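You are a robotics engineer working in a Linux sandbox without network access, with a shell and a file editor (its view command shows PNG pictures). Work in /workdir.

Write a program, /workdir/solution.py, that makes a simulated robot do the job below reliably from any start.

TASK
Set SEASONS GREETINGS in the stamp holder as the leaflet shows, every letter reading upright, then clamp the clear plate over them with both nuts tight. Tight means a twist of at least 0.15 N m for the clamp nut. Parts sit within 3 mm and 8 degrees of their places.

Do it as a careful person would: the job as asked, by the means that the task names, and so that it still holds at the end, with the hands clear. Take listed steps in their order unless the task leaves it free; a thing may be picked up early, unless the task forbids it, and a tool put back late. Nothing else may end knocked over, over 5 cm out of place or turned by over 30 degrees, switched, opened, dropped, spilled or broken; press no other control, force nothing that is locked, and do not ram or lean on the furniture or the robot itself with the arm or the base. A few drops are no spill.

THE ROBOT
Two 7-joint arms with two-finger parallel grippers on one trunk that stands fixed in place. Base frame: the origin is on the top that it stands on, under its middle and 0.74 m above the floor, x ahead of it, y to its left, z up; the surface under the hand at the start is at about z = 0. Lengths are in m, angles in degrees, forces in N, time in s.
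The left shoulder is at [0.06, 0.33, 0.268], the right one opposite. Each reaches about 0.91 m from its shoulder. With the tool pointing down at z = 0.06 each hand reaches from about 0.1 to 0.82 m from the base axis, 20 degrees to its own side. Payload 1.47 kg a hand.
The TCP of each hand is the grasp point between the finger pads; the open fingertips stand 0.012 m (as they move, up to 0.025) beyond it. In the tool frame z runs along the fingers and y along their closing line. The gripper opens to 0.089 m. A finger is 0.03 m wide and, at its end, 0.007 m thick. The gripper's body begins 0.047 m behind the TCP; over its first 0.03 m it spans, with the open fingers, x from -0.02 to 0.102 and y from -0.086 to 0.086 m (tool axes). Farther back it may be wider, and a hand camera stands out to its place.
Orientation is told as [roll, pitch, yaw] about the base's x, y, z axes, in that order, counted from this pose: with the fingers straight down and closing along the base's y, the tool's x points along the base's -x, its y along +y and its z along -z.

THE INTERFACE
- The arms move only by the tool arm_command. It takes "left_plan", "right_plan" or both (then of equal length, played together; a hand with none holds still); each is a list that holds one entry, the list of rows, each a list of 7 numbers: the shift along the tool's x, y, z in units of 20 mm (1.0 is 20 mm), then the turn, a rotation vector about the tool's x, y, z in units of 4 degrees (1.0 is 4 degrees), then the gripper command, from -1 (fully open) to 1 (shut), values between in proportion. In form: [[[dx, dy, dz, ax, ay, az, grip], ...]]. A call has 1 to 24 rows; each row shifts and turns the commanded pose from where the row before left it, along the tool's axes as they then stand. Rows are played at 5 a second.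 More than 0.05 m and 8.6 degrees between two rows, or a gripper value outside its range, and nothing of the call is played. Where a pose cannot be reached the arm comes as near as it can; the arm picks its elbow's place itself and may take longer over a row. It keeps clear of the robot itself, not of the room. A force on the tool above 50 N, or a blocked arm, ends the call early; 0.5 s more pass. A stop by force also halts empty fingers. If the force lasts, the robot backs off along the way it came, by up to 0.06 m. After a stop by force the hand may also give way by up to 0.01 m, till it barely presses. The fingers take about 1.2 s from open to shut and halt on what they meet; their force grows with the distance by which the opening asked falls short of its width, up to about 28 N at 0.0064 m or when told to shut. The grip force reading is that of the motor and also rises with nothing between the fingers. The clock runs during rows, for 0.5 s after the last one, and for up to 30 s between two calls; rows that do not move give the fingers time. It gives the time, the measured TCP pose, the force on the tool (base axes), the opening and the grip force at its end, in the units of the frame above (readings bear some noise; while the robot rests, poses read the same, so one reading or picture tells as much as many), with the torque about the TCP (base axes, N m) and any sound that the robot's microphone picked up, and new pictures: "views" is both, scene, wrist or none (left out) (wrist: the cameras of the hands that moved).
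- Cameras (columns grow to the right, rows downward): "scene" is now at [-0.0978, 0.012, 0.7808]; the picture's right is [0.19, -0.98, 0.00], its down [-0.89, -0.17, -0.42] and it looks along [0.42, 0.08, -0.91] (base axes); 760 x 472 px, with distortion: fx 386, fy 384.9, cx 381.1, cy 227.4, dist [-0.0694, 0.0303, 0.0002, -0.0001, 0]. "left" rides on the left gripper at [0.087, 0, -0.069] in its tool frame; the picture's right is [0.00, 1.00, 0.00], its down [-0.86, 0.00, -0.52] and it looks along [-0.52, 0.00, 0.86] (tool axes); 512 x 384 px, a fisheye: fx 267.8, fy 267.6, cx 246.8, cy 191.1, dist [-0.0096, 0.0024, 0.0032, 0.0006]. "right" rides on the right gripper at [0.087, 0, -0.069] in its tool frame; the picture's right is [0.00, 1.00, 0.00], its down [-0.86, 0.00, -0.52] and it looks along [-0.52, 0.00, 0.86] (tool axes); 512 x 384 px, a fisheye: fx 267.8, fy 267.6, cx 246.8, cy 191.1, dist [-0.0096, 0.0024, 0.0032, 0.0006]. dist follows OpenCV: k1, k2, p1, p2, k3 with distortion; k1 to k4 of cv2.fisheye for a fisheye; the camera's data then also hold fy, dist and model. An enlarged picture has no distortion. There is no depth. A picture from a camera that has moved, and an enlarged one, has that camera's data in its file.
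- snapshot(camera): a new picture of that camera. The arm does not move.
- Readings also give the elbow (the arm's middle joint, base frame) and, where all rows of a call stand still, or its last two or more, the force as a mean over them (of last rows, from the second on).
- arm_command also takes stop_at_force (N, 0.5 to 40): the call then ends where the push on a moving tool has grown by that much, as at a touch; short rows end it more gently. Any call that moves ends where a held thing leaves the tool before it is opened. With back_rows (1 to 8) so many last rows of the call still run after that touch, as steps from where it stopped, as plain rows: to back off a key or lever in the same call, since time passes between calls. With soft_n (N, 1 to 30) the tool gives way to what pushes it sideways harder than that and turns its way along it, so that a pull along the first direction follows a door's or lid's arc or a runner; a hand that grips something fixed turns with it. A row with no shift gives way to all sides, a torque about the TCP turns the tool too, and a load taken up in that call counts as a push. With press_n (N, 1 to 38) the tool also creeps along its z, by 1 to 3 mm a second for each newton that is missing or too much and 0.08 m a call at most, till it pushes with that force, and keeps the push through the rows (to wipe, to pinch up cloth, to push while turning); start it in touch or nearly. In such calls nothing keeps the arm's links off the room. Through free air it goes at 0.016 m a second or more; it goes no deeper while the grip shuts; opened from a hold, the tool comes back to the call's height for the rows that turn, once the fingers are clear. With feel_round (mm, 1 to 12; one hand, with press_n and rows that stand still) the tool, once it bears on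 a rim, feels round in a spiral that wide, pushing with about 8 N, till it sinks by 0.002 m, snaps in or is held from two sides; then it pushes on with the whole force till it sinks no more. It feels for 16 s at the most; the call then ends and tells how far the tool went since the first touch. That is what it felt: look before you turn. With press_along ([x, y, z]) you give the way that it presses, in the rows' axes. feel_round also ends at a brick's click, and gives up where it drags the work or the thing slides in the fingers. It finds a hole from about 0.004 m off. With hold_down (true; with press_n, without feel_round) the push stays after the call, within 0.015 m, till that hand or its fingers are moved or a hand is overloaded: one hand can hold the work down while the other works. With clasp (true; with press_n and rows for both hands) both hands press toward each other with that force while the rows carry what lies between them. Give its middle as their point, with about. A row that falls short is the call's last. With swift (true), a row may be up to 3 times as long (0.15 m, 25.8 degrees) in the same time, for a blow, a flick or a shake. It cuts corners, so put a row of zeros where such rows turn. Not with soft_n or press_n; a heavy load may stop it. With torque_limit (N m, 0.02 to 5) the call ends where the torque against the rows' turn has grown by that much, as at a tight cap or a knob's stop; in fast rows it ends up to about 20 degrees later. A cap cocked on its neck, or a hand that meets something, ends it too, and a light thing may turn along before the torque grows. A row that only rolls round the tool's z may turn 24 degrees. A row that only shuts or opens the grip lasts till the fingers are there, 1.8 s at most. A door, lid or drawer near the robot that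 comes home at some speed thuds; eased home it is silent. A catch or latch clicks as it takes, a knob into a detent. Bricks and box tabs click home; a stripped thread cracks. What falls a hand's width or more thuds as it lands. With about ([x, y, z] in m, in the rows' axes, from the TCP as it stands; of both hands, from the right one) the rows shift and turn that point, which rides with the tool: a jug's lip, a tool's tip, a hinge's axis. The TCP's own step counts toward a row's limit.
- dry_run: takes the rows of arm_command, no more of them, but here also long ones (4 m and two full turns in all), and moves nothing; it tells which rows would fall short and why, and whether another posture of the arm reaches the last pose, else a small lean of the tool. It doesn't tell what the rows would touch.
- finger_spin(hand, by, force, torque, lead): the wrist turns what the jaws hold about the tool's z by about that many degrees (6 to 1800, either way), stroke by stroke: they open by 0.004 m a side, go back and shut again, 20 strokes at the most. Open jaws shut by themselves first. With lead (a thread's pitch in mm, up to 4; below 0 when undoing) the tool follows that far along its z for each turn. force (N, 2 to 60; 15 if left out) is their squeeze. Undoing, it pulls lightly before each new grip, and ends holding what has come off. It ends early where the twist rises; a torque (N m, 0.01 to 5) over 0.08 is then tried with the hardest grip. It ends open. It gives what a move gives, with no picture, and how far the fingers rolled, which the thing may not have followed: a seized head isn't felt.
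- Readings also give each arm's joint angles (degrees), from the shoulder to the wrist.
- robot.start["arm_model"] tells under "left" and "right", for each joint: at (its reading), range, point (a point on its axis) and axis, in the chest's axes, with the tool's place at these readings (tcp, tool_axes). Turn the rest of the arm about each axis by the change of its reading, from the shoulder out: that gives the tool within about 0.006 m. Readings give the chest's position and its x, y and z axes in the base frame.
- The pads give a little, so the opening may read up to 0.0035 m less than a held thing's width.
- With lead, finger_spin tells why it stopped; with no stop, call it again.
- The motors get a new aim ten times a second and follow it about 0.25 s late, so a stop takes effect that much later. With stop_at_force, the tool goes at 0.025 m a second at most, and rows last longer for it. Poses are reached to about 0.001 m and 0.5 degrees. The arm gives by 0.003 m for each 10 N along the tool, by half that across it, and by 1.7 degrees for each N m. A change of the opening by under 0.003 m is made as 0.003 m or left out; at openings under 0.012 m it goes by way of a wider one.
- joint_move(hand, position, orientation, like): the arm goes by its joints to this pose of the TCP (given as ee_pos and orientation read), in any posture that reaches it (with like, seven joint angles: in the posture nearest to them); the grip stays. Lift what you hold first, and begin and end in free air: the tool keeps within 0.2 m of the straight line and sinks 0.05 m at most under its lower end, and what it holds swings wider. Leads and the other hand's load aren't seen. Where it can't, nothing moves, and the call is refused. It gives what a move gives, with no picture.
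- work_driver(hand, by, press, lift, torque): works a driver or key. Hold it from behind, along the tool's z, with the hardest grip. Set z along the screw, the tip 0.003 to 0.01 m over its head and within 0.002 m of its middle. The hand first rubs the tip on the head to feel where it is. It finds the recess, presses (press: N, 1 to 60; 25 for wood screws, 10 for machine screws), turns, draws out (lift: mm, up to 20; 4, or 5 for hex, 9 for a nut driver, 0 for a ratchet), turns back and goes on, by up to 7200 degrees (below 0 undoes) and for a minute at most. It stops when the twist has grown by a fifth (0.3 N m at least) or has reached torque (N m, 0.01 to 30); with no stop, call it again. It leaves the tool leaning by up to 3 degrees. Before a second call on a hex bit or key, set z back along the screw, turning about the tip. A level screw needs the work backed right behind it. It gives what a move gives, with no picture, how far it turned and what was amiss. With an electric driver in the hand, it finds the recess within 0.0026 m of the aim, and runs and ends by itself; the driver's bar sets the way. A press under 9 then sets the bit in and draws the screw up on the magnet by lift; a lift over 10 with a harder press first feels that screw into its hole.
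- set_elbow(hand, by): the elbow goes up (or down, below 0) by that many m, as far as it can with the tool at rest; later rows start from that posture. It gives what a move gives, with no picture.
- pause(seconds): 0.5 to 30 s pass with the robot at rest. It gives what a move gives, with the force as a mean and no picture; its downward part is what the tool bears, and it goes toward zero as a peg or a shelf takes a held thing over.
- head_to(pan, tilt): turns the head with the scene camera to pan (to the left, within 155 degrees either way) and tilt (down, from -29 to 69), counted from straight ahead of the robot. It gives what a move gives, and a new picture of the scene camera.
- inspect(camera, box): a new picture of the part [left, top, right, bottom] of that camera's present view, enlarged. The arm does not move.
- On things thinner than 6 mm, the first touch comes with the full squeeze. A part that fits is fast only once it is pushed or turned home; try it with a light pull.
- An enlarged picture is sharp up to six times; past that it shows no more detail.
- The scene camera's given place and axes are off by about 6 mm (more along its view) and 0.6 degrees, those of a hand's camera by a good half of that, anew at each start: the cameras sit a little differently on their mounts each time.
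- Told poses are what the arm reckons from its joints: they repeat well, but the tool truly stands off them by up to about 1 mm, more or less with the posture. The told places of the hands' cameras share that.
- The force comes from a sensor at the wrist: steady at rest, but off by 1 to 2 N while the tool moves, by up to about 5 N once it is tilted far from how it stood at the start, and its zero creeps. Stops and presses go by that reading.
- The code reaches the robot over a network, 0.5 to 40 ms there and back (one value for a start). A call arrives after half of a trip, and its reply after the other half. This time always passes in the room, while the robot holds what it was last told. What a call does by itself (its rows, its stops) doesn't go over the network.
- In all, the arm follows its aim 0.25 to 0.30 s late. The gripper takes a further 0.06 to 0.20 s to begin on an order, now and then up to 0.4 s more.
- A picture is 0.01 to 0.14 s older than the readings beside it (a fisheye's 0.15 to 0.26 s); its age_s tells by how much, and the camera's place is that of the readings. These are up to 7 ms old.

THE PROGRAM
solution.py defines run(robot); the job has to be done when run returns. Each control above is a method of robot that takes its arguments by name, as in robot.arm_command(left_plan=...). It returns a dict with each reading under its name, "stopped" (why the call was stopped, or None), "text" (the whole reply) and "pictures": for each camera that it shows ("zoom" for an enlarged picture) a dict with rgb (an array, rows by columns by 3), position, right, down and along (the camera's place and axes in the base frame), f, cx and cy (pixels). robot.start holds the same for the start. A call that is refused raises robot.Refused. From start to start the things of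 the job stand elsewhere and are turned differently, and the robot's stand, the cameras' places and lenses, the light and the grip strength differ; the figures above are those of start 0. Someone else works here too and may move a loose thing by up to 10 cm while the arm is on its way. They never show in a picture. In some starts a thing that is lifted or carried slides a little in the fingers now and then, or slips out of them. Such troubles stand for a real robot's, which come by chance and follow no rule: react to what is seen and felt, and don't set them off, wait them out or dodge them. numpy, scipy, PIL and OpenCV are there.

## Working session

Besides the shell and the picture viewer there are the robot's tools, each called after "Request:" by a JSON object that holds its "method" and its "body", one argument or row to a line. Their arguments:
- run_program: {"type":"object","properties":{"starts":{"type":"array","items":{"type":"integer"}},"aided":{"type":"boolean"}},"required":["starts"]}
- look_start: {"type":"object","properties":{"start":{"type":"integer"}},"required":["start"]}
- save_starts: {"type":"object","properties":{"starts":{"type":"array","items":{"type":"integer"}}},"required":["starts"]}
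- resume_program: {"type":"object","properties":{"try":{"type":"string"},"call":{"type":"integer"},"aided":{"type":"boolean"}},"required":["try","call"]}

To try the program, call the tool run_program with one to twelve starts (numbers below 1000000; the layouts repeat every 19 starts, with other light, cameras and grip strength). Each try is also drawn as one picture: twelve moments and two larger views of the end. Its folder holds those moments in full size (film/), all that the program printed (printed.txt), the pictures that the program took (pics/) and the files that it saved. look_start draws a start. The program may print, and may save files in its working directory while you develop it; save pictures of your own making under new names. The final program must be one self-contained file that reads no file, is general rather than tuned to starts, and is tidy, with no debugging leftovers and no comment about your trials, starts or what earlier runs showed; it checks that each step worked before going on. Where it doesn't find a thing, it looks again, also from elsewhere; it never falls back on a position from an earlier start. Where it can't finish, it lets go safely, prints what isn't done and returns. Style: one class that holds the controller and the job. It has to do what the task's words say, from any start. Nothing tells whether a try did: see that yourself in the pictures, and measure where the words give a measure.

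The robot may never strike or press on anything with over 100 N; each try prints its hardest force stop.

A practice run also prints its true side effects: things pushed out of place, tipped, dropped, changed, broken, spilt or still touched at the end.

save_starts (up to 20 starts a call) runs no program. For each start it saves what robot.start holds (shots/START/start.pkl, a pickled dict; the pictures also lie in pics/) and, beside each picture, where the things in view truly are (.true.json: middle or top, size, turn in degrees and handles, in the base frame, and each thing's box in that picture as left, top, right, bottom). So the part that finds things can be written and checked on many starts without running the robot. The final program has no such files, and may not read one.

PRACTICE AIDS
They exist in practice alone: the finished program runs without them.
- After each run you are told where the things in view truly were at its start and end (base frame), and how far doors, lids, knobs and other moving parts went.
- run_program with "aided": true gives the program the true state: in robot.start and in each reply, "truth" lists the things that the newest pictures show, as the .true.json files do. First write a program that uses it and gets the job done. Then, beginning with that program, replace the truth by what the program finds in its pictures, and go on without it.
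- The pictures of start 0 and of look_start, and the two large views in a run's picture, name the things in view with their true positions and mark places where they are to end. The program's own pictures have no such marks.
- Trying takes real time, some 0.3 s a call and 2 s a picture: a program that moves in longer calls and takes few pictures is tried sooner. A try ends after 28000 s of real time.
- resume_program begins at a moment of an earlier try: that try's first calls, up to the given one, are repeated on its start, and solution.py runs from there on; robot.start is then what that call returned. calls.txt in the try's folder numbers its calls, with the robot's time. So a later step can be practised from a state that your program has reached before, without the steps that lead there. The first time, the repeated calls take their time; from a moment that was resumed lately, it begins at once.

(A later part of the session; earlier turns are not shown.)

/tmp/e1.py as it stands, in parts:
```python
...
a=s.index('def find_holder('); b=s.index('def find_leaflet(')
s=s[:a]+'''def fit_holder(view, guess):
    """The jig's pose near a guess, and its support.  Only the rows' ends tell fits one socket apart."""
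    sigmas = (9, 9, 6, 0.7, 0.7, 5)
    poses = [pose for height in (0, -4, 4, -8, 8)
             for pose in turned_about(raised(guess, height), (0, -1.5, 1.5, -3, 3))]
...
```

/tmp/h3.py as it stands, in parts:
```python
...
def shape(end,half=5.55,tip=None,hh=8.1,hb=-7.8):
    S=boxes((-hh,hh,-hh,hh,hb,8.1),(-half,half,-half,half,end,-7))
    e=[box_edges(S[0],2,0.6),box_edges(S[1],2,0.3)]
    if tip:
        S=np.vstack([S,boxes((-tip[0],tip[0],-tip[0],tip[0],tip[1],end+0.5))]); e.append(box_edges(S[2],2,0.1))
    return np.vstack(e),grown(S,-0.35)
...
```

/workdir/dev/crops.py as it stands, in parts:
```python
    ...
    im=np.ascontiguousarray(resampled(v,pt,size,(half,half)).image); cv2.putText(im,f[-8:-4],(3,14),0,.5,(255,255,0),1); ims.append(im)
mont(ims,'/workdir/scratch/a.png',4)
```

Request:
{"method": "run_program", "body": {
  "starts": [160,161,162,163,164,165,166,167,168,169,170,171]
}}

```text
start 160: the program ran to its end; ended at 1067 s after 479 calls; force stops 0; side effects: none; picture: runs/050_start160/film.png
truly, at the start (base frame, m): peg letter s middle [0.499, 0.086, 0.028], turned -31.0 degrees; peg letter e middle [0.233, 0.345, 0.028], turned -88.0 degrees; peg letter a middle [0.402, -0.251, 0.028], turned -77.0 degrees; peg letter s middle [0.494, 0.174, 0.028], turned -115.0 degrees; peg letter o middle [0.264, -0.232, 0.028], turned -165.0 degrees; peg letter n middle [0.471, -0.25, 0.028], turned 44.0 degrees; peg letter s middle [0.318, 0.136, 0.028], turned -158.0 degrees; peg letter g middle [0.506, 0.298, 0.028], turned -127.0 degrees; peg letter r middle [0.32, 0.198, 0.028], turned 82.0 degrees; peg letter e middle [0.361, -0.244, 0.028], turned -36.0 degrees; peg letter e middle [0.352, 0.356, 0.028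], turned 71.0 degrees; peg letter t middle [0.492, 0.367, 0.028], turned 176.0 degrees; peg letter i middle [0.527, 0.136, 0.016], turned 4.0 degrees; peg letter n middle [0.377, 0.433, 0.008], turned -159.0 degrees; peg letter g middle [0.502, -0.161, 0.028], turned -20.0 degrees; peg letter s middle [0.307, -0.125, 0.028], turned 157.0 degrees
truly, at the end (base frame, m): peg letter s middle [0.411, 0.06, 0.03], turned -90.0 degrees; peg letter e middle [0.369, 0.1, 0.03], turned -90.0 degrees; peg letter a middle [0.411, 0.079, 0.031], turned -90.0 degrees; peg letter s middle [0.369, -0.02, 0.031], turned -90.0 degrees; peg letter o middle [0.411, 0.04, 0.031], turned -90.0 degrees; peg letter n middle [0.41, 0.02, 0.031], turned 90.0 degrees; peg letter s middle [0.411, 0.0, 0.031], turned -90.0 degrees; peg letter g middle [0.369, 0.0, 0.031], turned -90.0 degrees; peg letter r middle [0.369, 0.12, 0.03], turned -90.0 degrees; peg letter e middle [0.369, 0.079, 0.03], turned -90.0 degrees; peg letter e middle [0.411, 0.099, 0.03], turned -90.0 degrees; peg letter t middle [0.369, 0.06, 0.03], turned -90.0 degrees; peg letter i middle [0.369, 0.04, 0.031], turned -90.0 degrees; peg letter n middle [0.369, 0.02, 0.031], turned 90.0 degrees; peg letter g middle [0.369, 0.14, 0.03], turned -90.0 degrees; peg letter s middle [0.411, 0.12, 0.03], turned -90.0 degrees
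The letters are set and the plate is clamped.

start 161: the program ran to its end; ended at 1152 s after 536 calls; force stops 0; side effects: none; picture: runs/050_start161/film.png
truly, at the start (base frame, m): peg letter s middle [0.308, 0.24, 0.028], turned -168.0 degrees; peg letter e middle [0.446, 0.357, 0.028], turned -69.0 degrees; peg letter a middle [0.473, -0.295, 0.008], turned -100.0 degrees; peg letter s middle [0.503, 0.193, 0.028], turned -113.0 degrees; peg letter o middle [0.547, -0.206, 0.008], turned -136.0 degrees; peg letter n middle [0.303, -0.147, 0.028], turned -174.0 degrees; peg letter s middle [0.509, -0.071, 0.028], turned 48.0 degrees; peg letter g middle [0.312, 0.355, 0.028], turned 153.0 degrees; peg letter r middle [0.454, 0.144, 0.028], turned -104.0 degrees; peg letter e middle [0.362, -0.258, 0.028], turned 78.0 degrees; peg letter e middle [0.352, 0.379, 0.028], turned 149.0 degrees; peg letter t middle [0.502, 0.369, 0.028], turned 6.0 degrees; peg letter i middle [0.501, -0.141, 0.028], turned 67.0 degrees; peg letter n middle [0.506, 0.286, 0.028], turned 119.0 degrees; peg letter g middle [0.304, -0.312, 0.008], turned 53.0 degrees; peg letter s middle [0.311, -0.116, 0.028], turned 88.0 degrees
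truly, at the end (base frame, m): peg letter s middle [0.411, 0.12, 0.03], turned -90.0 degrees; peg letter e middle [0.411, 0.1, 0.031], turned -90.0 degrees; peg letter a middle [0.411, 0.08, 0.031], turned -90.0 degrees; peg letter s middle [0.411, 0.06, 0.031], turned -90.0 degrees; peg letter o middle [0.411, 0.04, 0.031], turned -90.0 degrees; peg letter n middle [0.411, 0.02, 0.031], turned -90.0 degrees; peg letter s middle [0.411, 0.0, 0.031], turned -90.0 degrees; peg letter g middle [0.37, 0.14, 0.03], turned -90.0 degrees; peg letter r middle [0.37, 0.12, 0.03], turned -90.0 degrees; peg letter e middle [0.369, 0.08, 0.03], turned -90.0 degrees; peg letter e middle [0.369, 0.1, 0.03], turned -90.0 degrees; peg letter t middle [0.369, 0.06, 0.03], turned -90.0 degrees; peg letter i middle [0.369, 0.04, 0.03], turned 90.0 degrees; peg letter n middle [0.369, 0.02, 0.03], turned 90.0 degrees; peg letter g middle [0.369, 0.0, 0.03], turned -90.0 degrees; peg letter s middle [0.369, -0.02, 0.03], turned -90.0 degrees
The letters are set and the plate is clamped.

start 162: the program ran to its end; ended at 1284 s after 563 calls; force stops 0; side effects: none; picture: runs/050_start162/film.png
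truly, at the start (base frame, m): peg letter s middle [0.506, 0.25, 0.028], turned 75.0 degrees; peg letter e middle [0.299, 0.394, 0.028], turned -171.0 degrees; peg letter a middle [0.36, -0.197, 0.028], turned -38.0 degrees; peg letter s middle [0.455, 0.243, 0.028], turned 22.0 degrees; peg letter o middle [0.487, -0.17, 0.028], turned 51.0 degrees; peg letter n middle [0.416, -0.203, 0.028], turned -39.0 degrees; peg letter s middle [0.418, -0.041, 0.028], turned -17.0 degrees; peg letter g middle [0.371, 0.425, 0.028], turned -96.0 degrees; peg letter r middle [0.449, 0.201, 0.028], turned -79.0 degrees; peg letter e middle [0.283, -0.179, 0.028], turned -36.0 degrees; peg letter e middle [0.484, 0.408, 0.028], turned -15.0 degrees; peg letter t middle [0.455, 0.335, 0.032], turned 180.0 degrees; peg letter i middle [0.476, 0.053, 0.028], turned -41.0 degrees; peg letter n middle [0.301, 0.356, 0.028], turned -67.0 degrees; peg letter g middle [0.345, -0.115, 0.032], turned -90.0 degrees; peg letter s middle [0.503, 0.138, 0.028], turned -14.0 degrees
truly, at the end (base frame, m): peg letter s middle [0.369, 0.03, 0.03], turned -90.0 degrees; peg letter e middle [0.369, 0.15, 0.03], turned -90.0 degrees; peg letter a middle [0.411, 0.13, 0.03], turned -90.0 degrees; peg letter s middle [0.411, 0.17, 0.03], turned -91.0 degrees; peg letter o middle [0.411, 0.09, 0.03], turned 90.0 degrees; peg letter n middle [0.411, 0.07, 0.03], turned -90.0 degrees; peg letter s middle [0.411, 0.05, 0.03], turned -90.0 degrees; peg letter g middle [0.369, 0.05, 0.031], turned -90.0 degrees; peg letter r middle [0.369, 0.17, 0.03], turned -90.0 degrees; peg letter e middle [0.369, 0.13, 0.03], turned -90.0 degrees; peg letter e middle [0.411, 0.15, 0.03], turned -90.0 degrees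; peg letter t middle [0.369, 0.11, 0.03], turned -90.0 degrees; peg letter i middle [0.369, 0.09, 0.03], turned -90.0 degrees; peg letter n middle [0.369, 0.07, 0.031], turned -90.0 degrees; peg letter g middle [0.37, 0.19, 0.03], turned -90.0 degrees; peg letter s middle [0.411, 0.11, 0.03], turned -90.0 degrees
Trouble: no nut could be brought to its place
Trouble: no nut could be brought to its place
The letters are set and the plate is clamped.

start 163: the program ran to its end; ended at 1080 s after 492 calls; force stops 0; side effects: none; picture: runs/050_start163/film.png
truly, at the start (base frame, m): peg letter s middle [0.453, 0.065, 0.028], turned -88.0 degrees; peg letter e middle [0.184, 0.295, 0.028], turned 5.0 degrees; peg letter a middle [0.35, -0.215, 0.032], turned -90.0 degrees; peg letter s middle [0.412, 0.139, 0.028], turned -119.0 degrees; peg letter o middle [0.441, -0.265, 0.028], turned 89.0 degrees; peg letter n middle [0.398, -0.295, 0.028], turned -148.0 degrees; peg letter s middle [0.455, -0.046, 0.028], turned 179.0 degrees; peg letter g middle [0.274, 0.316, 0.028], turned -10.0 degrees; peg letter r middle [0.408, -0.023, 0.028], turned 35.0 degrees; peg letter e middle [0.35, -0.263, 0.032], turned 0.0 degrees; peg letter e middle [0.394, 0.308, 0.028], turned 151.0 degrees; peg letter t middle [0.306, 0.322, 0.028], turned 165.0 degrees; peg letter i middle [0.269, -0.17, 0.028], turned -67.0 degrees; peg letter n middle [0.459, 0.232, 0.028], turned -155.0 degrees; peg letter g middle [0.254, -0.21, 0.028], turned -14.0 degrees; peg letter s middle [0.423, -0.095, 0.028], turned -141.0 degrees
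truly, at the end (base frame, m): peg letter s middle [0.361, 0.009, 0.03], turned -90.0 degrees; peg letter e middle [0.32, 0.049, 0.03], turned -90.0 degrees; peg letter a middle [0.361, 0.03, 0.031], turned -90.0 degrees; peg letter s middle [0.361, 0.069, 0.031], turned -90.0 degrees; peg letter o middle [0.361, -0.011, 0.031], turned 90.0 degrees; peg letter n middle [0.319, -0.03, 0.03], turned -91.0 degrees; peg letter s middle [0.319, -0.07, 0.03], turned -90.0 degrees; peg letter g middle [0.319, -0.05, 0.03], turned -90.0 degrees; peg letter r middle [0.32, 0.069, 0.03], turned -90.0 degrees; peg letter e middle [0.319, 0.029, 0.03], turned -90.0 degrees; peg letter e middle [0.361, 0.049, 0.031], turned -90.0 degrees; peg letter t middle [0.319, 0.009, 0.03], turned -90.0 degrees; peg letter i middle [0.319, -0.01, 0.03], turned -90.0 degrees; peg letter n middle [0.361, -0.031, 0.031], turned 90.0 degrees; peg letter g middle [0.32, 0.089, 0.03], turned -90.0 degrees; peg letter s middle [0.361, -0.05, 0.031], turned -90.0 degrees
The letters are set and the plate is clamped.

start 164: the program ran to its end; ended at 1051 s after 494 calls; force stops 0; side effects: none; picture: runs/050_start164/film.png
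truly, at the start (base frame, m): peg letter s middle [0.494, 0.14, 0.028], turned -125.0 degrees; peg letter e middle [0.509, 0.346, 0.028], turned -14.0 degrees; peg letter a middle [0.461, -0.252, 0.028], turned 65.0 degrees; peg letter s middle [0.309, 0.047, 0.028], turned 151.0 degrees; peg letter o middle [0.266, -0.247, 0.028], turned 121.0 degrees; peg letter n middle [0.304, 0.111, 0.028], turned 93.0 degrees; peg letter s middle [0.48, -0.154, 0.028], turned 1.0 degrees; peg letter g middle [0.412, 0.359, 0.028], turned 3.0 degrees; peg letter r middle [0.502, 0.234, 0.028], turned 58.0 degrees; peg letter e middle [0.4, -0.213, 0.032], turned 0.0 degrees; peg letter e middle [0.311, 0.326, 0.028], turned 51.0 degrees; peg letter t middle [0.353, 0.377, 0.028], turned 117.0 degrees; peg letter i middle [0.32, -0.102, 0.028], turned 101.0 degrees; peg letter n middle [0.277, 0.362, 0.028], turned -132.0 degrees; peg letter g middle [0.546, -0.194, 0.008], turned 55.0 degrees; peg letter s middle [0.482, 0.091, 0.028], turned 104.0 degrees
truly, at the end (base frame, m): peg letter s middle [0.369, -0.02, 0.031], turned -90.0 degrees; peg letter e middle [0.369, 0.1, 0.03], turned -90.0 degrees; peg letter a middle [0.411, 0.08, 0.03], turned -90.0 degrees; peg letter s middle [0.41, 0.0, 0.03], turned -90.0 degrees; peg letter o middle [0.411, 0.04, 0.03], turned 90.0 degrees; peg letter n middle [0.411, 0.02, 0.03], turned 90.0 degrees; peg letter s middle [0.411, 0.12, 0.03], turned -90.0 degrees; peg letter g middle [0.369, 0.14, 0.031], turned -90.0 degrees; peg letter r middle [0.37, 0.12, 0.031], turned -90.0 degrees; peg letter e middle [0.369, 0.08, 0.031], turned -90.0 degrees; peg letter e middle [0.411, 0.1, 0.03], turned -90.0 degrees; peg letter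 t middle [0.369, 0.06, 0.031], turned -90.0 degrees; peg letter i middle [0.369, 0.04, 0.031], turned 90.0 degrees; peg letter n middle [0.369, 0.02, 0.031], turned 90.0 degrees; peg letter g middle [0.369, 0.0, 0.031], turned -90.0 degrees; peg letter s middle [0.411, 0.06, 0.03], turned -90.0 degrees
The letters are set and the plate is clamped.

start 165: the program ran to its end; ended at 988 s after 439 calls; force stops 0; side effects: none; picture: runs/050_start165/film.png
truly, at the start (base frame, m): peg letter s middle [0.451, -0.053, 0.028], turned 136.0 degrees; peg letter e middle [0.245, 0.361, 0.028], turned 67.0 degrees; peg letter a middle [0.49, -0.229, 0.028], turned 175.0 degrees; peg letter s middle [0.38, -0.094, 0.028], turned 111.0 degrees; peg letter o middle [0.26, -0.22, 0.028], turned 168.0 degrees; peg letter n middle [0.519, -0.198, 0.018], turned 8.0 degrees; peg letter s middle [0.484, -0.124, 0.028], turned -134.0 degrees; peg letter g middle [0.3, 0.216, 0.028], turned 146.0 degrees; peg letter r middle [0.484, 0.104, 0.028], turned -146.0 degrees; peg letter e middle [0.421, -0.239, 0.028], turned -108.0 degrees; peg letter e middle [0.358, 0.363, 0.028], turned 77.0 degrees; peg letter t middle [0.452, 0.371, 0.028], turned 159.0 degrees; peg letter i middle [0.452, -0.087, 0.028], turned 176.0 degrees; peg letter n middle [0.518, 0.347, 0.018], turned -25.0 degrees; peg letter g middle [0.322, -0.241, 0.028], turned 0.0 degrees; peg letter s middle [0.505, 0.025, 0.028], turned 52.0 degrees
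truly, at the end (base frame, m): peg letter s middle [0.411, 0.001, 0.03], turned -90.0 degrees; peg letter e middle [0.369, 0.101, 0.03], turned -90.0 degrees; peg letter a middle [0.411, 0.081, 0.03], turned -90.0 degrees; peg letter s middle [0.411, 0.121, 0.03], turned -90.0 degrees; peg letter o middle [0.411, 0.04, 0.031], turned -90.0 degrees; peg letter n middle [0.411, 0.021, 0.031], turned 90.0 degrees; peg letter s middle [0.369, -0.02, 0.03], turned -90.0 degrees; peg letter g middle [0.369, 0.001, 0.03], turned -90.0 degrees; peg letter r middle [0.369, 0.12, 0.03], turned -90.0 degrees; peg letter e middle [0.369, 0.081, 0.03], turned -90.0 degrees; peg letter e middle [0.411, 0.101, 0.03], turned -89.0 degrees; peg letter t middle [0.369, 0.061, 0.03], turned -90.0 degrees; peg letter i middle [0.369, 0.04, 0.03], turned 90.0 degrees; peg letter n middle [0.369, 0.02, 0.03], turned -90.0 degrees; peg letter g middle [0.37, 0.14, 0.03], turned -90.0 degrees; peg letter s middle [0.411, 0.061, 0.031], turned -91.0 degrees
The letters are set and the plate is clamped.

start 166: the program ran to its end; ended at 1105 s after 512 calls; force stops 0; side effects: none; picture: runs/050_start166/film.png
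truly, at the start (base frame, m): peg letter s middle [0.376, 0.067, 0.028], turned 6.0 degrees; peg letter e middle [0.151, 0.25, 0.028], turned 27.0 degrees; peg letter a middle [0.2, -0.27, 0.028], turned -67.0 degrees; peg letter s middle [0.219, 0.116, 0.028], turned 71.0 degrees; peg letter o middle [0.371, -0.342, 0.028], turned -98.0 degrees; peg letter n middle [0.355, -0.265, 0.032], turned -90.0 degrees; peg letter s middle [0.366, -0.112, 0.028], turned 91.0 degrees; peg letter g middle [0.463, 0.271, 0.008], turned -78.0 degrees; peg letter r middle [0.388, -0.037, 0.028], turned -24.0 degrees; peg letter e middle [0.329, -0.339, 0.028], turned -92.0 degrees; peg letter e middle [0.448, 0.204, 0.008], turned -71.0 degrees; peg letter t middle [0.304, 0.274, 0.028], turned -161.0 degrees; peg letter i middle [0.245, -0.217, 0.032], turned -90.0 degrees; peg letter n middle [0.187, 0.274, 0.028], turned 155.0 degrees; peg letter g middle [0.254, -0.341, 0.028], turned 42.0 degrees; peg letter s middle [0.379, -0.165, 0.028], turned 39.0 degrees
truly, at the end (base frame, m): peg letter s middle [0.311, -0.1, 0.031], turned -90.0 degrees; peg letter e middle [0.311, -0.001, 0.03], turned -90.0 degrees; peg letter a middle [0.311, -0.021, 0.031], turned -90.0 degrees; peg letter s middle [0.269, -0.12, 0.03], turned -90.0 degrees; peg letter o middle [0.311, -0.06, 0.031], turned -90.0 degrees; peg letter n middle [0.311, -0.08, 0.031], turned -90.0 degrees; peg letter s middle [0.311, -0.041, 0.031], turned -90.0 degrees; peg letter g middle [0.269, -0.1, 0.03], turned -90.0 degrees; peg letter r middle [0.269, 0.019, 0.03], turned -90.0 degrees; peg letter e middle [0.269, 0.0, 0.03], turned -90.0 degrees; peg letter e middle [0.269, -0.02, 0.03], turned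 -90.0 degrees; peg letter t middle [0.269, -0.041, 0.03], turned -90.0 degrees; peg letter i middle [0.269, -0.061, 0.03], turned -90.0 degrees; peg letter n middle [0.269, -0.08, 0.03], turned 90.0 degrees; peg letter g middle [0.27, 0.039, 0.03], turned -90.0 degrees; peg letter s middle [0.311, 0.02, 0.031], turned -90.0 degrees
The letters are set and the plate is clamped.

start 167: the program ran to its end; ended at 1119 s after 518 calls; force stops 0; side effects: none; picture: runs/050_start167/film.png
truly, at the start (base frame, m): peg letter s middle [0.482, -0.081, 0.028], turned 5.0 degrees; peg letter e middle [0.315, 0.287, 0.028], turned -24.0 degrees; peg letter a middle [0.492, -0.163, 0.028], turned 81.0 degrees; peg letter s middle [0.486, 0.272, 0.028], turned 134.0 degrees; peg letter o middle [0.323, -0.223, 0.028], turned 176.0 degrees; peg letter n middle [0.401, -0.247, 0.028], turned -54.0 degrees; peg letter s middle [0.485, 0.059, 0.028], turned -40.0 degrees; peg letter g middle [0.27, 0.437, 0.018], turned -93.0 degrees; peg letter r middle [0.482, 0.119, 0.028], turned -34.0 degrees; peg letter e middle [0.276, -0.228, 0.028], turned -97.0 degrees; peg letter e middle [0.506, 0.307, 0.028], turned -19.0 degrees; peg letter t middle [0.483, 0.352, 0.028], turned 117.0 degrees; peg letter i middle [0.318, -0.061, 0.028], turned -44.0 degrees; peg letter n middle [0.354, 0.358, 0.028], turned 5.0 degrees; peg letter g middle [0.455, -0.248, 0.028], turned -27.0 degrees; peg letter s middle [0.525, 0.004, 0.02], turned -46.0 degrees
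truly, at the end (base frame, m): peg letter s middle [0.411, -0.001, 0.03], turned -90.0 degrees; peg letter e middle [0.411, 0.1, 0.031], turned -90.0 degrees; peg letter a middle [0.411, 0.08, 0.031], turned -90.0 degrees; peg letter s middle [0.411, 0.12, 0.03], turned -91.0 degrees; peg letter o middle [0.411, 0.04, 0.031], turned 90.0 degrees; peg letter n middle [0.411, 0.019, 0.031], turned -90.0 degrees; peg letter s middle [0.411, 0.06, 0.031], turned -90.0 degrees; peg letter g middle [0.369, 0.0, 0.03], turned -90.0 degrees; peg letter r middle [0.369, 0.12, 0.03], turned -90.0 degrees; peg letter e middle [0.369, 0.08, 0.03], turned -90.0 degrees; peg letter e middle [0.369, 0.1, 0.03], turned -90.0 degrees; peg letter t middle [0.369, 0.06, 0.03], turned -90.0 degrees; peg letter i middle [0.369, 0.04, 0.03], turned 90.0 degrees; peg letter n middle [0.369, 0.02, 0.03], turned -90.0 degrees; peg letter g middle [0.369, 0.14, 0.03], turned -90.0 degrees; peg letter s middle [0.369, -0.02, 0.03], turned -90.0 degrees
The letters are set and the plate is clamped.

start 168: the program ran to its end; ended at 997 s after 437 calls; force stops 0; side effects: none; picture: runs/050_start168/film.png
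truly, at the start (base frame, m): peg letter s middle [0.468, 0.198, 0.028], turned 38.0 degrees; peg letter e middle [0.303, 0.346, 0.028], turned -120.0 degrees; peg letter a middle [0.497, -0.246, 0.028], turned -39.0 degrees; peg letter s middle [0.501, 0.16, 0.028], turned -55.0 degrees; peg letter o middle [0.5, -0.174, 0.028], turned -170.0 degrees; peg letter n middle [0.455, -0.165, 0.032], turned -90.0 degrees; peg letter s middle [0.33, 0.008, 0.028], turned 117.0 degrees; peg letter g middle [0.486, 0.329, 0.028], turned 136.0 degrees; peg letter r middle [0.468, 0.0, 0.028], turned 49.0 degrees; peg letter e middle [0.353, -0.256, 0.028], turned 35.0 degrees; peg letter e middle [0.249, 0.345, 0.028], turned -46.0 degrees; peg letter t middle [0.452, 0.373, 0.028], turned -27.0 degrees; peg letter i middle [0.337, -0.088, 0.028], turned -156.0 degrees; peg letter n middle [0.304, 0.293, 0.028], turned -78.0 degrees; peg letter g middle [0.306, -0.207, 0.028], turned 56.0 degrees; peg letter s middle [0.489, -0.071, 0.028], turned -68.0 degrees
truly, at the end (base frame, m): peg letter s middle [0.411, 0.119, 0.03], turned -90.0 degrees; peg letter e middle [0.411, 0.1, 0.031], turned -90.0 degrees; peg letter a middle [0.411, 0.079, 0.031], turned -90.0 degrees; peg letter s middle [0.369, -0.02, 0.03], turned -90.0 degrees; peg letter o middle [0.411, 0.039, 0.031], turned -90.0 degrees; peg letter n middle [0.411, 0.019, 0.031], turned -90.0 degrees; peg letter s middle [0.411, 0.059, 0.031], turned -91.0 degrees; peg letter g middle [0.369, 0.0, 0.03], turned -89.0 degrees; peg letter r middle [0.369, 0.12, 0.03], turned -90.0 degrees; peg letter e middle [0.369, 0.08, 0.03], turned -91.0 degrees; peg letter e middle [0.369, 0.1, 0.03], turned -90.0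 degrees; peg letter t middle [0.369, 0.06, 0.03], turned -90.0 degrees; peg letter i middle [0.369, 0.04, 0.03], turned -90.0 degrees; peg letter n middle [0.369, 0.02, 0.03], turned -90.0 degrees; peg letter g middle [0.369, 0.14, 0.03], turned -90.0 degrees; peg letter s middle [0.411, -0.001, 0.031], turned -90.0 degrees
The letters are set and the plate is clamped.

start 169: the program ran to its end; ended at 1168 s after 525 calls; force stops 0; side effects: none; picture: runs/050_start169/film.png
truly, at the start (base frame, m): peg letter s middle [0.602, 0.241, 0.008], turned -170.0 degrees; peg letter e middle [0.281, 0.355, 0.028], turned 120.0 degrees; peg letter a middle [0.266, -0.235, 0.028], turned 20.0 degrees; peg letter s middle [0.497, 0.086, 0.028], turned 65.0 degrees; peg letter o middle [0.315, -0.252, 0.028], turned -109.0 degrees; peg letter n middle [0.495, -0.187, 0.028], turned 51.0 degrees; peg letter s middle [0.474, 0.154, 0.028], turned -51.0 degrees; peg letter g middle [0.414, 0.374, 0.028], turned -68.0 degrees; peg letter r middle [0.472, 0.208, 0.028], turned -127.0 degrees; peg letter e middle [0.414, -0.245, 0.028], turned 53.0 degrees; peg letter e middle [0.244, 0.358, 0.028], turned -35.0 degrees; peg letter t middle [0.344, 0.363, 0.028], turned -158.0 degrees; peg letter i middle [0.329, -0.071, 0.028], turned 17.0 degrees; peg letter n middle [0.301, 0.304, 0.028], turned -131.0 degrees; peg letter g middle [0.499, -0.237, 0.028], turned 145.0 degrees; peg letter s middle [0.459, 0.01, 0.028], turned -105.0 degrees
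truly, at the end (base frame, m): peg letter s middle [0.369, -0.02, 0.03], turned -90.0 degrees; peg letter e middle [0.411, 0.1, 0.03], turned -90.0 degrees; peg letter a middle [0.411, 0.079, 0.03], turned -90.0 degrees; peg letter s middle [0.411, -0.001, 0.03], turned -90.0 degrees; peg letter o middle [0.411, 0.04, 0.03], turned -90.0 degrees; peg letter n middle [0.411, 0.02, 0.03], turned 90.0 degrees; peg letter s middle [0.411, 0.119, 0.03], turned -90.0 degrees; peg letter g middle [0.369, 0.0, 0.031], turned -90.0 degrees; peg letter r middle [0.369, 0.119, 0.03], turned -90.0 degrees; peg letter e middle [0.369, 0.08, 0.03], turned -90.0 degrees; peg letter e middle [0.369, 0.1, 0.03], turned -90.0 degrees; peg letter t middle [0.369, 0.06, 0.03], turned -90.0 degrees; peg letter i middle [0.369, 0.04, 0.03], turned 90.0 degrees; peg letter n middle [0.368, 0.02, 0.031], turned -90.0 degrees; peg letter g middle [0.369, 0.139, 0.03], turned -90.0 degrees; peg letter s middle [0.411, 0.059, 0.03], turned -90.0 degrees
Trouble: the peg is not between the fingers
The letters are set and the plate is clamped.

start 170: the program ran to its end; ended at 1783 s after 744 calls; force stops 0; side effects: none; picture: runs/050_start170/film.png
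truly, at the start (base frame, m): peg letter s middle [0.451, 0.157, 0.028], turned -82.0 degrees; peg letter e middle [0.239, 0.351, 0.028], turned -152.0 degrees; peg letter a middle [0.4, -0.165, 0.032], turned -90.0 degrees; peg letter s middle [0.498, 0.235, 0.028], turned 145.0 degrees; peg letter o middle [0.345, -0.213, 0.032], turned -90.0 degrees; peg letter n middle [0.493, -0.246, 0.028], turned 116.0 degrees; peg letter s middle [0.486, 0.011, 0.028], turned 150.0 degrees; peg letter g middle [0.343, 0.378, 0.028], turned -161.0 degrees; peg letter r middle [0.499, 0.06, 0.028], turned -72.0 degrees; peg letter e middle [0.264, -0.254, 0.028], turned -93.0 degrees; peg letter e middle [0.458, 0.364, 0.028], turned -168.0 degrees; peg letter t middle [0.303, 0.347, 0.028], turned 120.0 degrees; peg letter i middle [0.526, -0.136, 0.016], turned 89.0 degrees; peg letter n middle [0.345, 0.333, 0.032], turned -90.0 degrees; peg letter g middle [0.528, -0.167, 0.008], turned -52.0 degrees; peg letter s middle [0.455, -0.037, 0.028], turned 6.0 degrees
truly, at the end (base frame, m): peg letter s middle [0.41, 0.0, 0.03], turned -90.0 degrees; peg letter e middle [0.369, 0.101, 0.031], turned -90.0 degrees; peg letter a middle [0.411, 0.08, 0.03], turned -90.0 degrees; peg letter s middle [0.369, -0.02, 0.031], turned -90.0 degrees; peg letter o middle [0.411, 0.04, 0.03], turned -90.0 degrees; peg letter n middle [0.411, 0.02, 0.03], turned 89.0 degrees; peg letter s middle [0.411, 0.06, 0.03], turned -90.0 degrees; peg letter g middle [0.369, 0.141, 0.031], turned -89.0 degrees; peg letter r middle [0.37, 0.12, 0.031], turned -90.0 degrees; peg letter e middle [0.369, 0.08, 0.031], turned -90.0 degrees; peg letter e middle [0.411, 0.1, 0.03], turned -90.0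 degrees; peg letter t middle [0.369, 0.06, 0.031], turned -90.0 degrees; peg letter i middle [0.369, 0.04, 0.031], turned 90.0 degrees; peg letter n middle [0.369, 0.021, 0.031], turned -90.0 degrees; peg letter g middle [0.369, 0.0, 0.031], turned -90.0 degrees; peg letter s middle [0.411, 0.12, 0.03], turned -90.0 degrees
Trouble: the peg is not between the fingers
Trouble: no E could be brought to its place
Trouble: the fingers met something on their way to a peg
The letters are set and the plate is clamped.

start 171: the program ran to its end; ended at 1052 s after 487 calls; force stops 0; side effects: none; picture: runs/050_start171/film.png
truly, at the start (base frame, m): peg letter s middle [0.399, 0.128, 0.028], turned -3.0 degrees; peg letter e middle [0.293, 0.307, 0.028], turned 160.0 degrees; peg letter a middle [0.233, -0.286, 0.028], turned 174.0 degrees; peg letter s middle [0.405, 0.187, 0.032], turned -90.0 degrees; peg letter o middle [0.306, -0.309, 0.028], turned 4.0 degrees; peg letter n middle [0.442, -0.265, 0.028], turned 29.0 degrees; peg letter s middle [0.445, -0.21, 0.028], turned -90.0 degrees; peg letter g middle [0.231, 0.303, 0.028], turned -90.0 degrees; peg letter r middle [0.423, -0.043, 0.028], turned 175.0 degrees; peg letter e middle [0.374, -0.301, 0.028], turned -45.0 degrees; peg letter e middle [0.371, 0.329, 0.028], turned -65.0 degrees; peg letter t middle [0.405, 0.235, 0.032], turned -180.0 degrees; peg letter i middle [0.259, -0.03, 0.028], turned -91.0 degrees; peg letter n middle [0.441, 0.272, 0.028], turned 37.0 degrees; peg letter g middle [0.254, -0.151, 0.028], turned -65.0 degrees; peg letter s middle [0.28, -0.101, 0.028], turned -173.0 degrees
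truly, at the end (base frame, m): peg letter s middle [0.36, 0.01, 0.03], turned -90.0 degrees; peg letter e middle [0.361, 0.05, 0.031], turned -90.0 degrees; peg letter a middle [0.361, 0.03, 0.031], turned -90.0 degrees; peg letter s middle [0.319, -0.07, 0.03], turned -90.0 degrees; peg letter o middle [0.36, -0.01, 0.031], turned -90.0 degrees; peg letter n middle [0.36, -0.03, 0.031], turned 90.0 degrees; peg letter s middle [0.361, 0.07, 0.031], turned -90.0 degrees; peg letter g middle [0.318, -0.05, 0.031], turned -89.0 degrees; peg letter r middle [0.318, 0.07, 0.031], turned -90.0 degrees; peg letter e middle [0.319, 0.03, 0.031], turned -90.0 degrees; peg letter e middle [0.319, 0.05, 0.031], turned -90.0 degrees; peg letter t middle [0.318, 0.01, 0.031], turned -89.0 degrees; peg letter i middle [0.319, -0.01, 0.031], turned -89.0 degrees; peg letter n middle [0.318, -0.03, 0.031], turned 90.0 degrees; peg letter g middle [0.318, 0.09, 0.031], turned -90.0 degrees; peg letter s middle [0.36, -0.05, 0.031], turned -90.0 degrees
Trouble: the left hand was stopped on its way
The letters are set and the plate is clamped.
```

```bash
cd /workdir && cp solution.py scratch/solution_050.py && cp -r src scratch/src_050 && ls runs/050_start162 runs/050_start162/film | head -50 && cat runs/050_start162/printed.txt | cut -c1-300
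```

```text
runs/050_start162:
calls.txt
film
film.png
pics
printed.txt
solution.py

runs/050_start162/film:
00_0s.png
01_28s.png
02_67s.png
03_138s.png
04_193s.png
05_265s.png
06_367s.png
07_507s.png
08_803s.png
09_952s.png
10_1127s.png
11_1284s.png
Trouble: no nut could be brought to its place
Trouble: no nut could be brought to its place
The letters are set and the plate is clamped.
```

View /workdir/runs/050_start162/film.png

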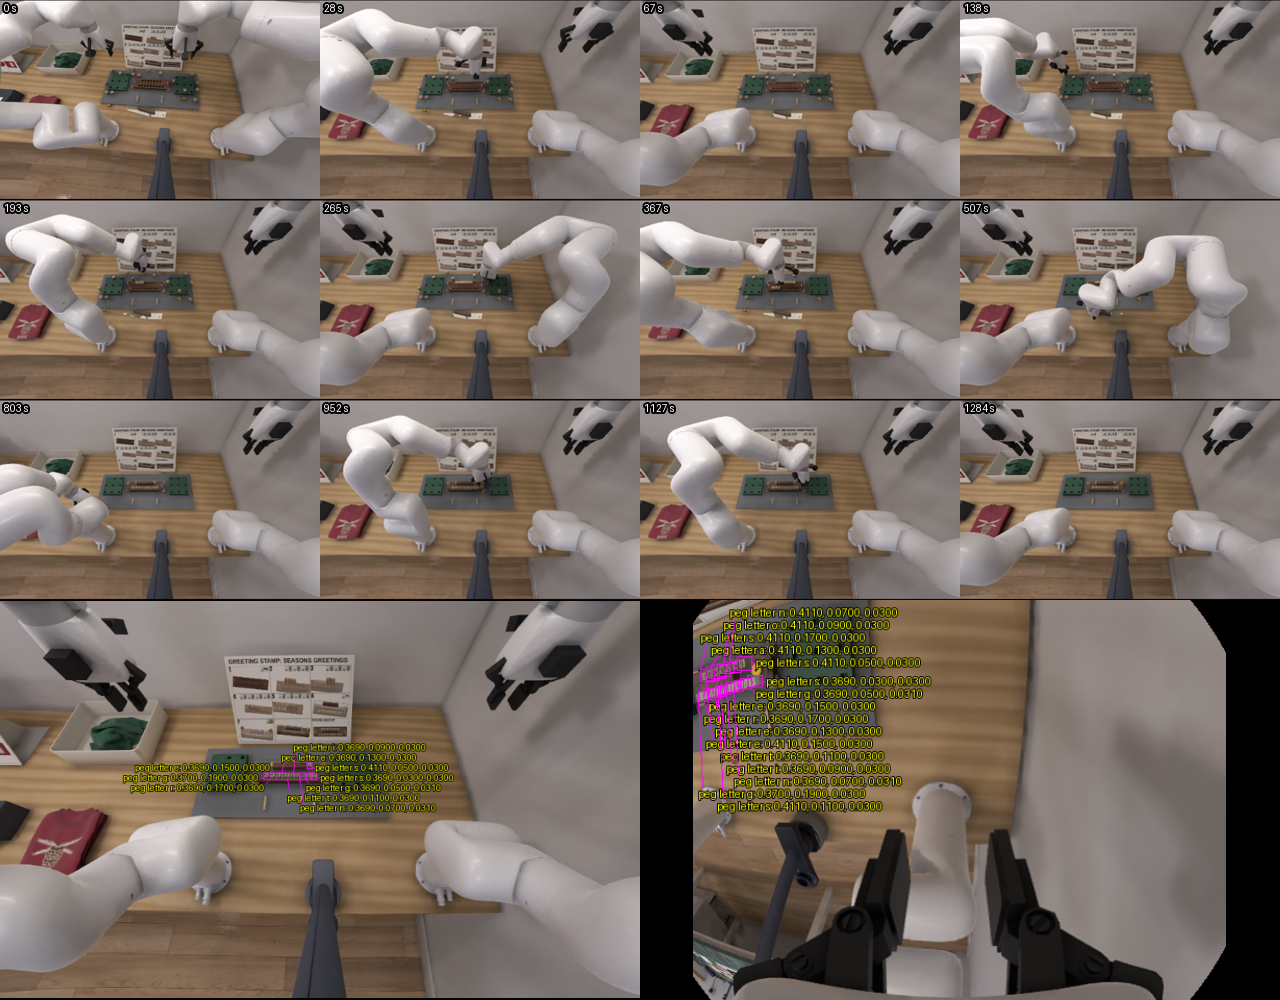

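```bash
cd /workdir && ls runs/050_start162/pics | tail -12; ls runs/050_start162/pics | wc -l; tail -32 runs/050_start162/calls.txt | cut -c1-260
```

```text
553_zoom.json
553_zoom.png
565_zoom.json
565_zoom.png
575_zoom.json
575_zoom.png
587_zoom.json
587_zoom.png
598_zoom.json
598_zoom.png
609_zoom.json
609_zoom.png
310
532 1152.3 s joint_move
533 1154.1 s arm_command
534 1154.1 s inspect
535 1155.9 s arm_command
536 1157.9 s arm_command
537 1159.0 s arm_command
538 1161.2 s arm_command
539 1191.4 s finger_spin
540 1192.7 s arm_command
541 1194.0 s arm_command
542 1196.6 s joint_move
543 1198.3 s arm_command
544 1198.4 s inspect
545 1200.2 s arm_command
546 1202.1 s arm_command
547 1203.3 s arm_command
548 1205.8 s arm_command
549 1245.7 s finger_spin
550 1246.4 s arm_command
551 1247.8 s arm_command
552 1248.9 s joint_move
553 1250.8 s joint_move
554 1251.7 s arm_command
555 1251.8 s inspect
556 1254.3 s arm_command
557 1256.3 s arm_command
558 1257.7 s arm_command
559 1259.8 s arm_command
560 1279.0 s finger_spin
561 1280.3 s arm_command
562 1281.9 s arm_command
563 1283.8 s joint_move
```

```bash
cd /workdir && cat > dev/last.py <<'E'
# python3 dev/last.py RUNPREFIX -> scratch/a.png: last two close-ups of every try
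import sys,glob,cv2,numpy as np
rows=[]
for d in sorted(glob.glob('/workdir/runs/%s_*'%sys.argv[1])):
    fs=sorted(glob.glob(d+'/pics/*_zoom.png'),key=lambda f:int(f.split('/')[-1].split('_')[0]))[-2:]
    for f in fs:
        im=cv2.imread(f); s=250/max(im.shape[:2]); im=cv2.resize(im,None,fx=s,fy=s,interpolation=cv2.INTER_AREA)
        c=np.zeros((250,250,3),np.uint8); c[:im.shape[0],:im.shape[1]]=im
        cv2.putText(c,d.split('start')[-1],(4,18),0,0.6,(0,255,255),2); rows.append(c)
while len(rows)%6: rows.append(rows[0]*0)
cv2.imwrite('/workdir/scratch/a.png',np.vstack([np.hstack(rows[i:i+6]) for i in range(0,len(rows),6)]))
E
python3 dev/last.py 050
for d in runs/050_*; do echo -n "$d: "; awk '{if($4=="finger_spin") printf "%.0f ", $2-p; p=$2}' $d/calls.txt; echo; done
```

```text
runs/050_start160: 63 62 52 62 17 8 17 32 21 12 
runs/050_start161: 62 64 61 62 17 8 17 9 19 19 
runs/050_start162: 61 62 54 62 25 17 17 16 30 40 19 
runs/050_start163: 62 62 61 63 17 16 17 25 11 12 
runs/050_start164: 61 62 60 53 17 8 17 8 14 16 
runs/050_start165: 53 60 52 61 17 8 17 16 29 12 12 
runs/050_start166: 53 61 62 63 17 8 24 10 11 12 
runs/050_start167: 62 62 62 62 17 8 17 20 35 12 11 
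runs/050_start168: 63 64 54 62 18 9 15 24 14 13 
runs/050_start169: 62 62 62 62 17 16 18 12 13 
runs/050_start170: 63 61 63 64 26 17 25 29 12 
runs/050_start171: 53 61 64 64 17 23 18 13 12 
```

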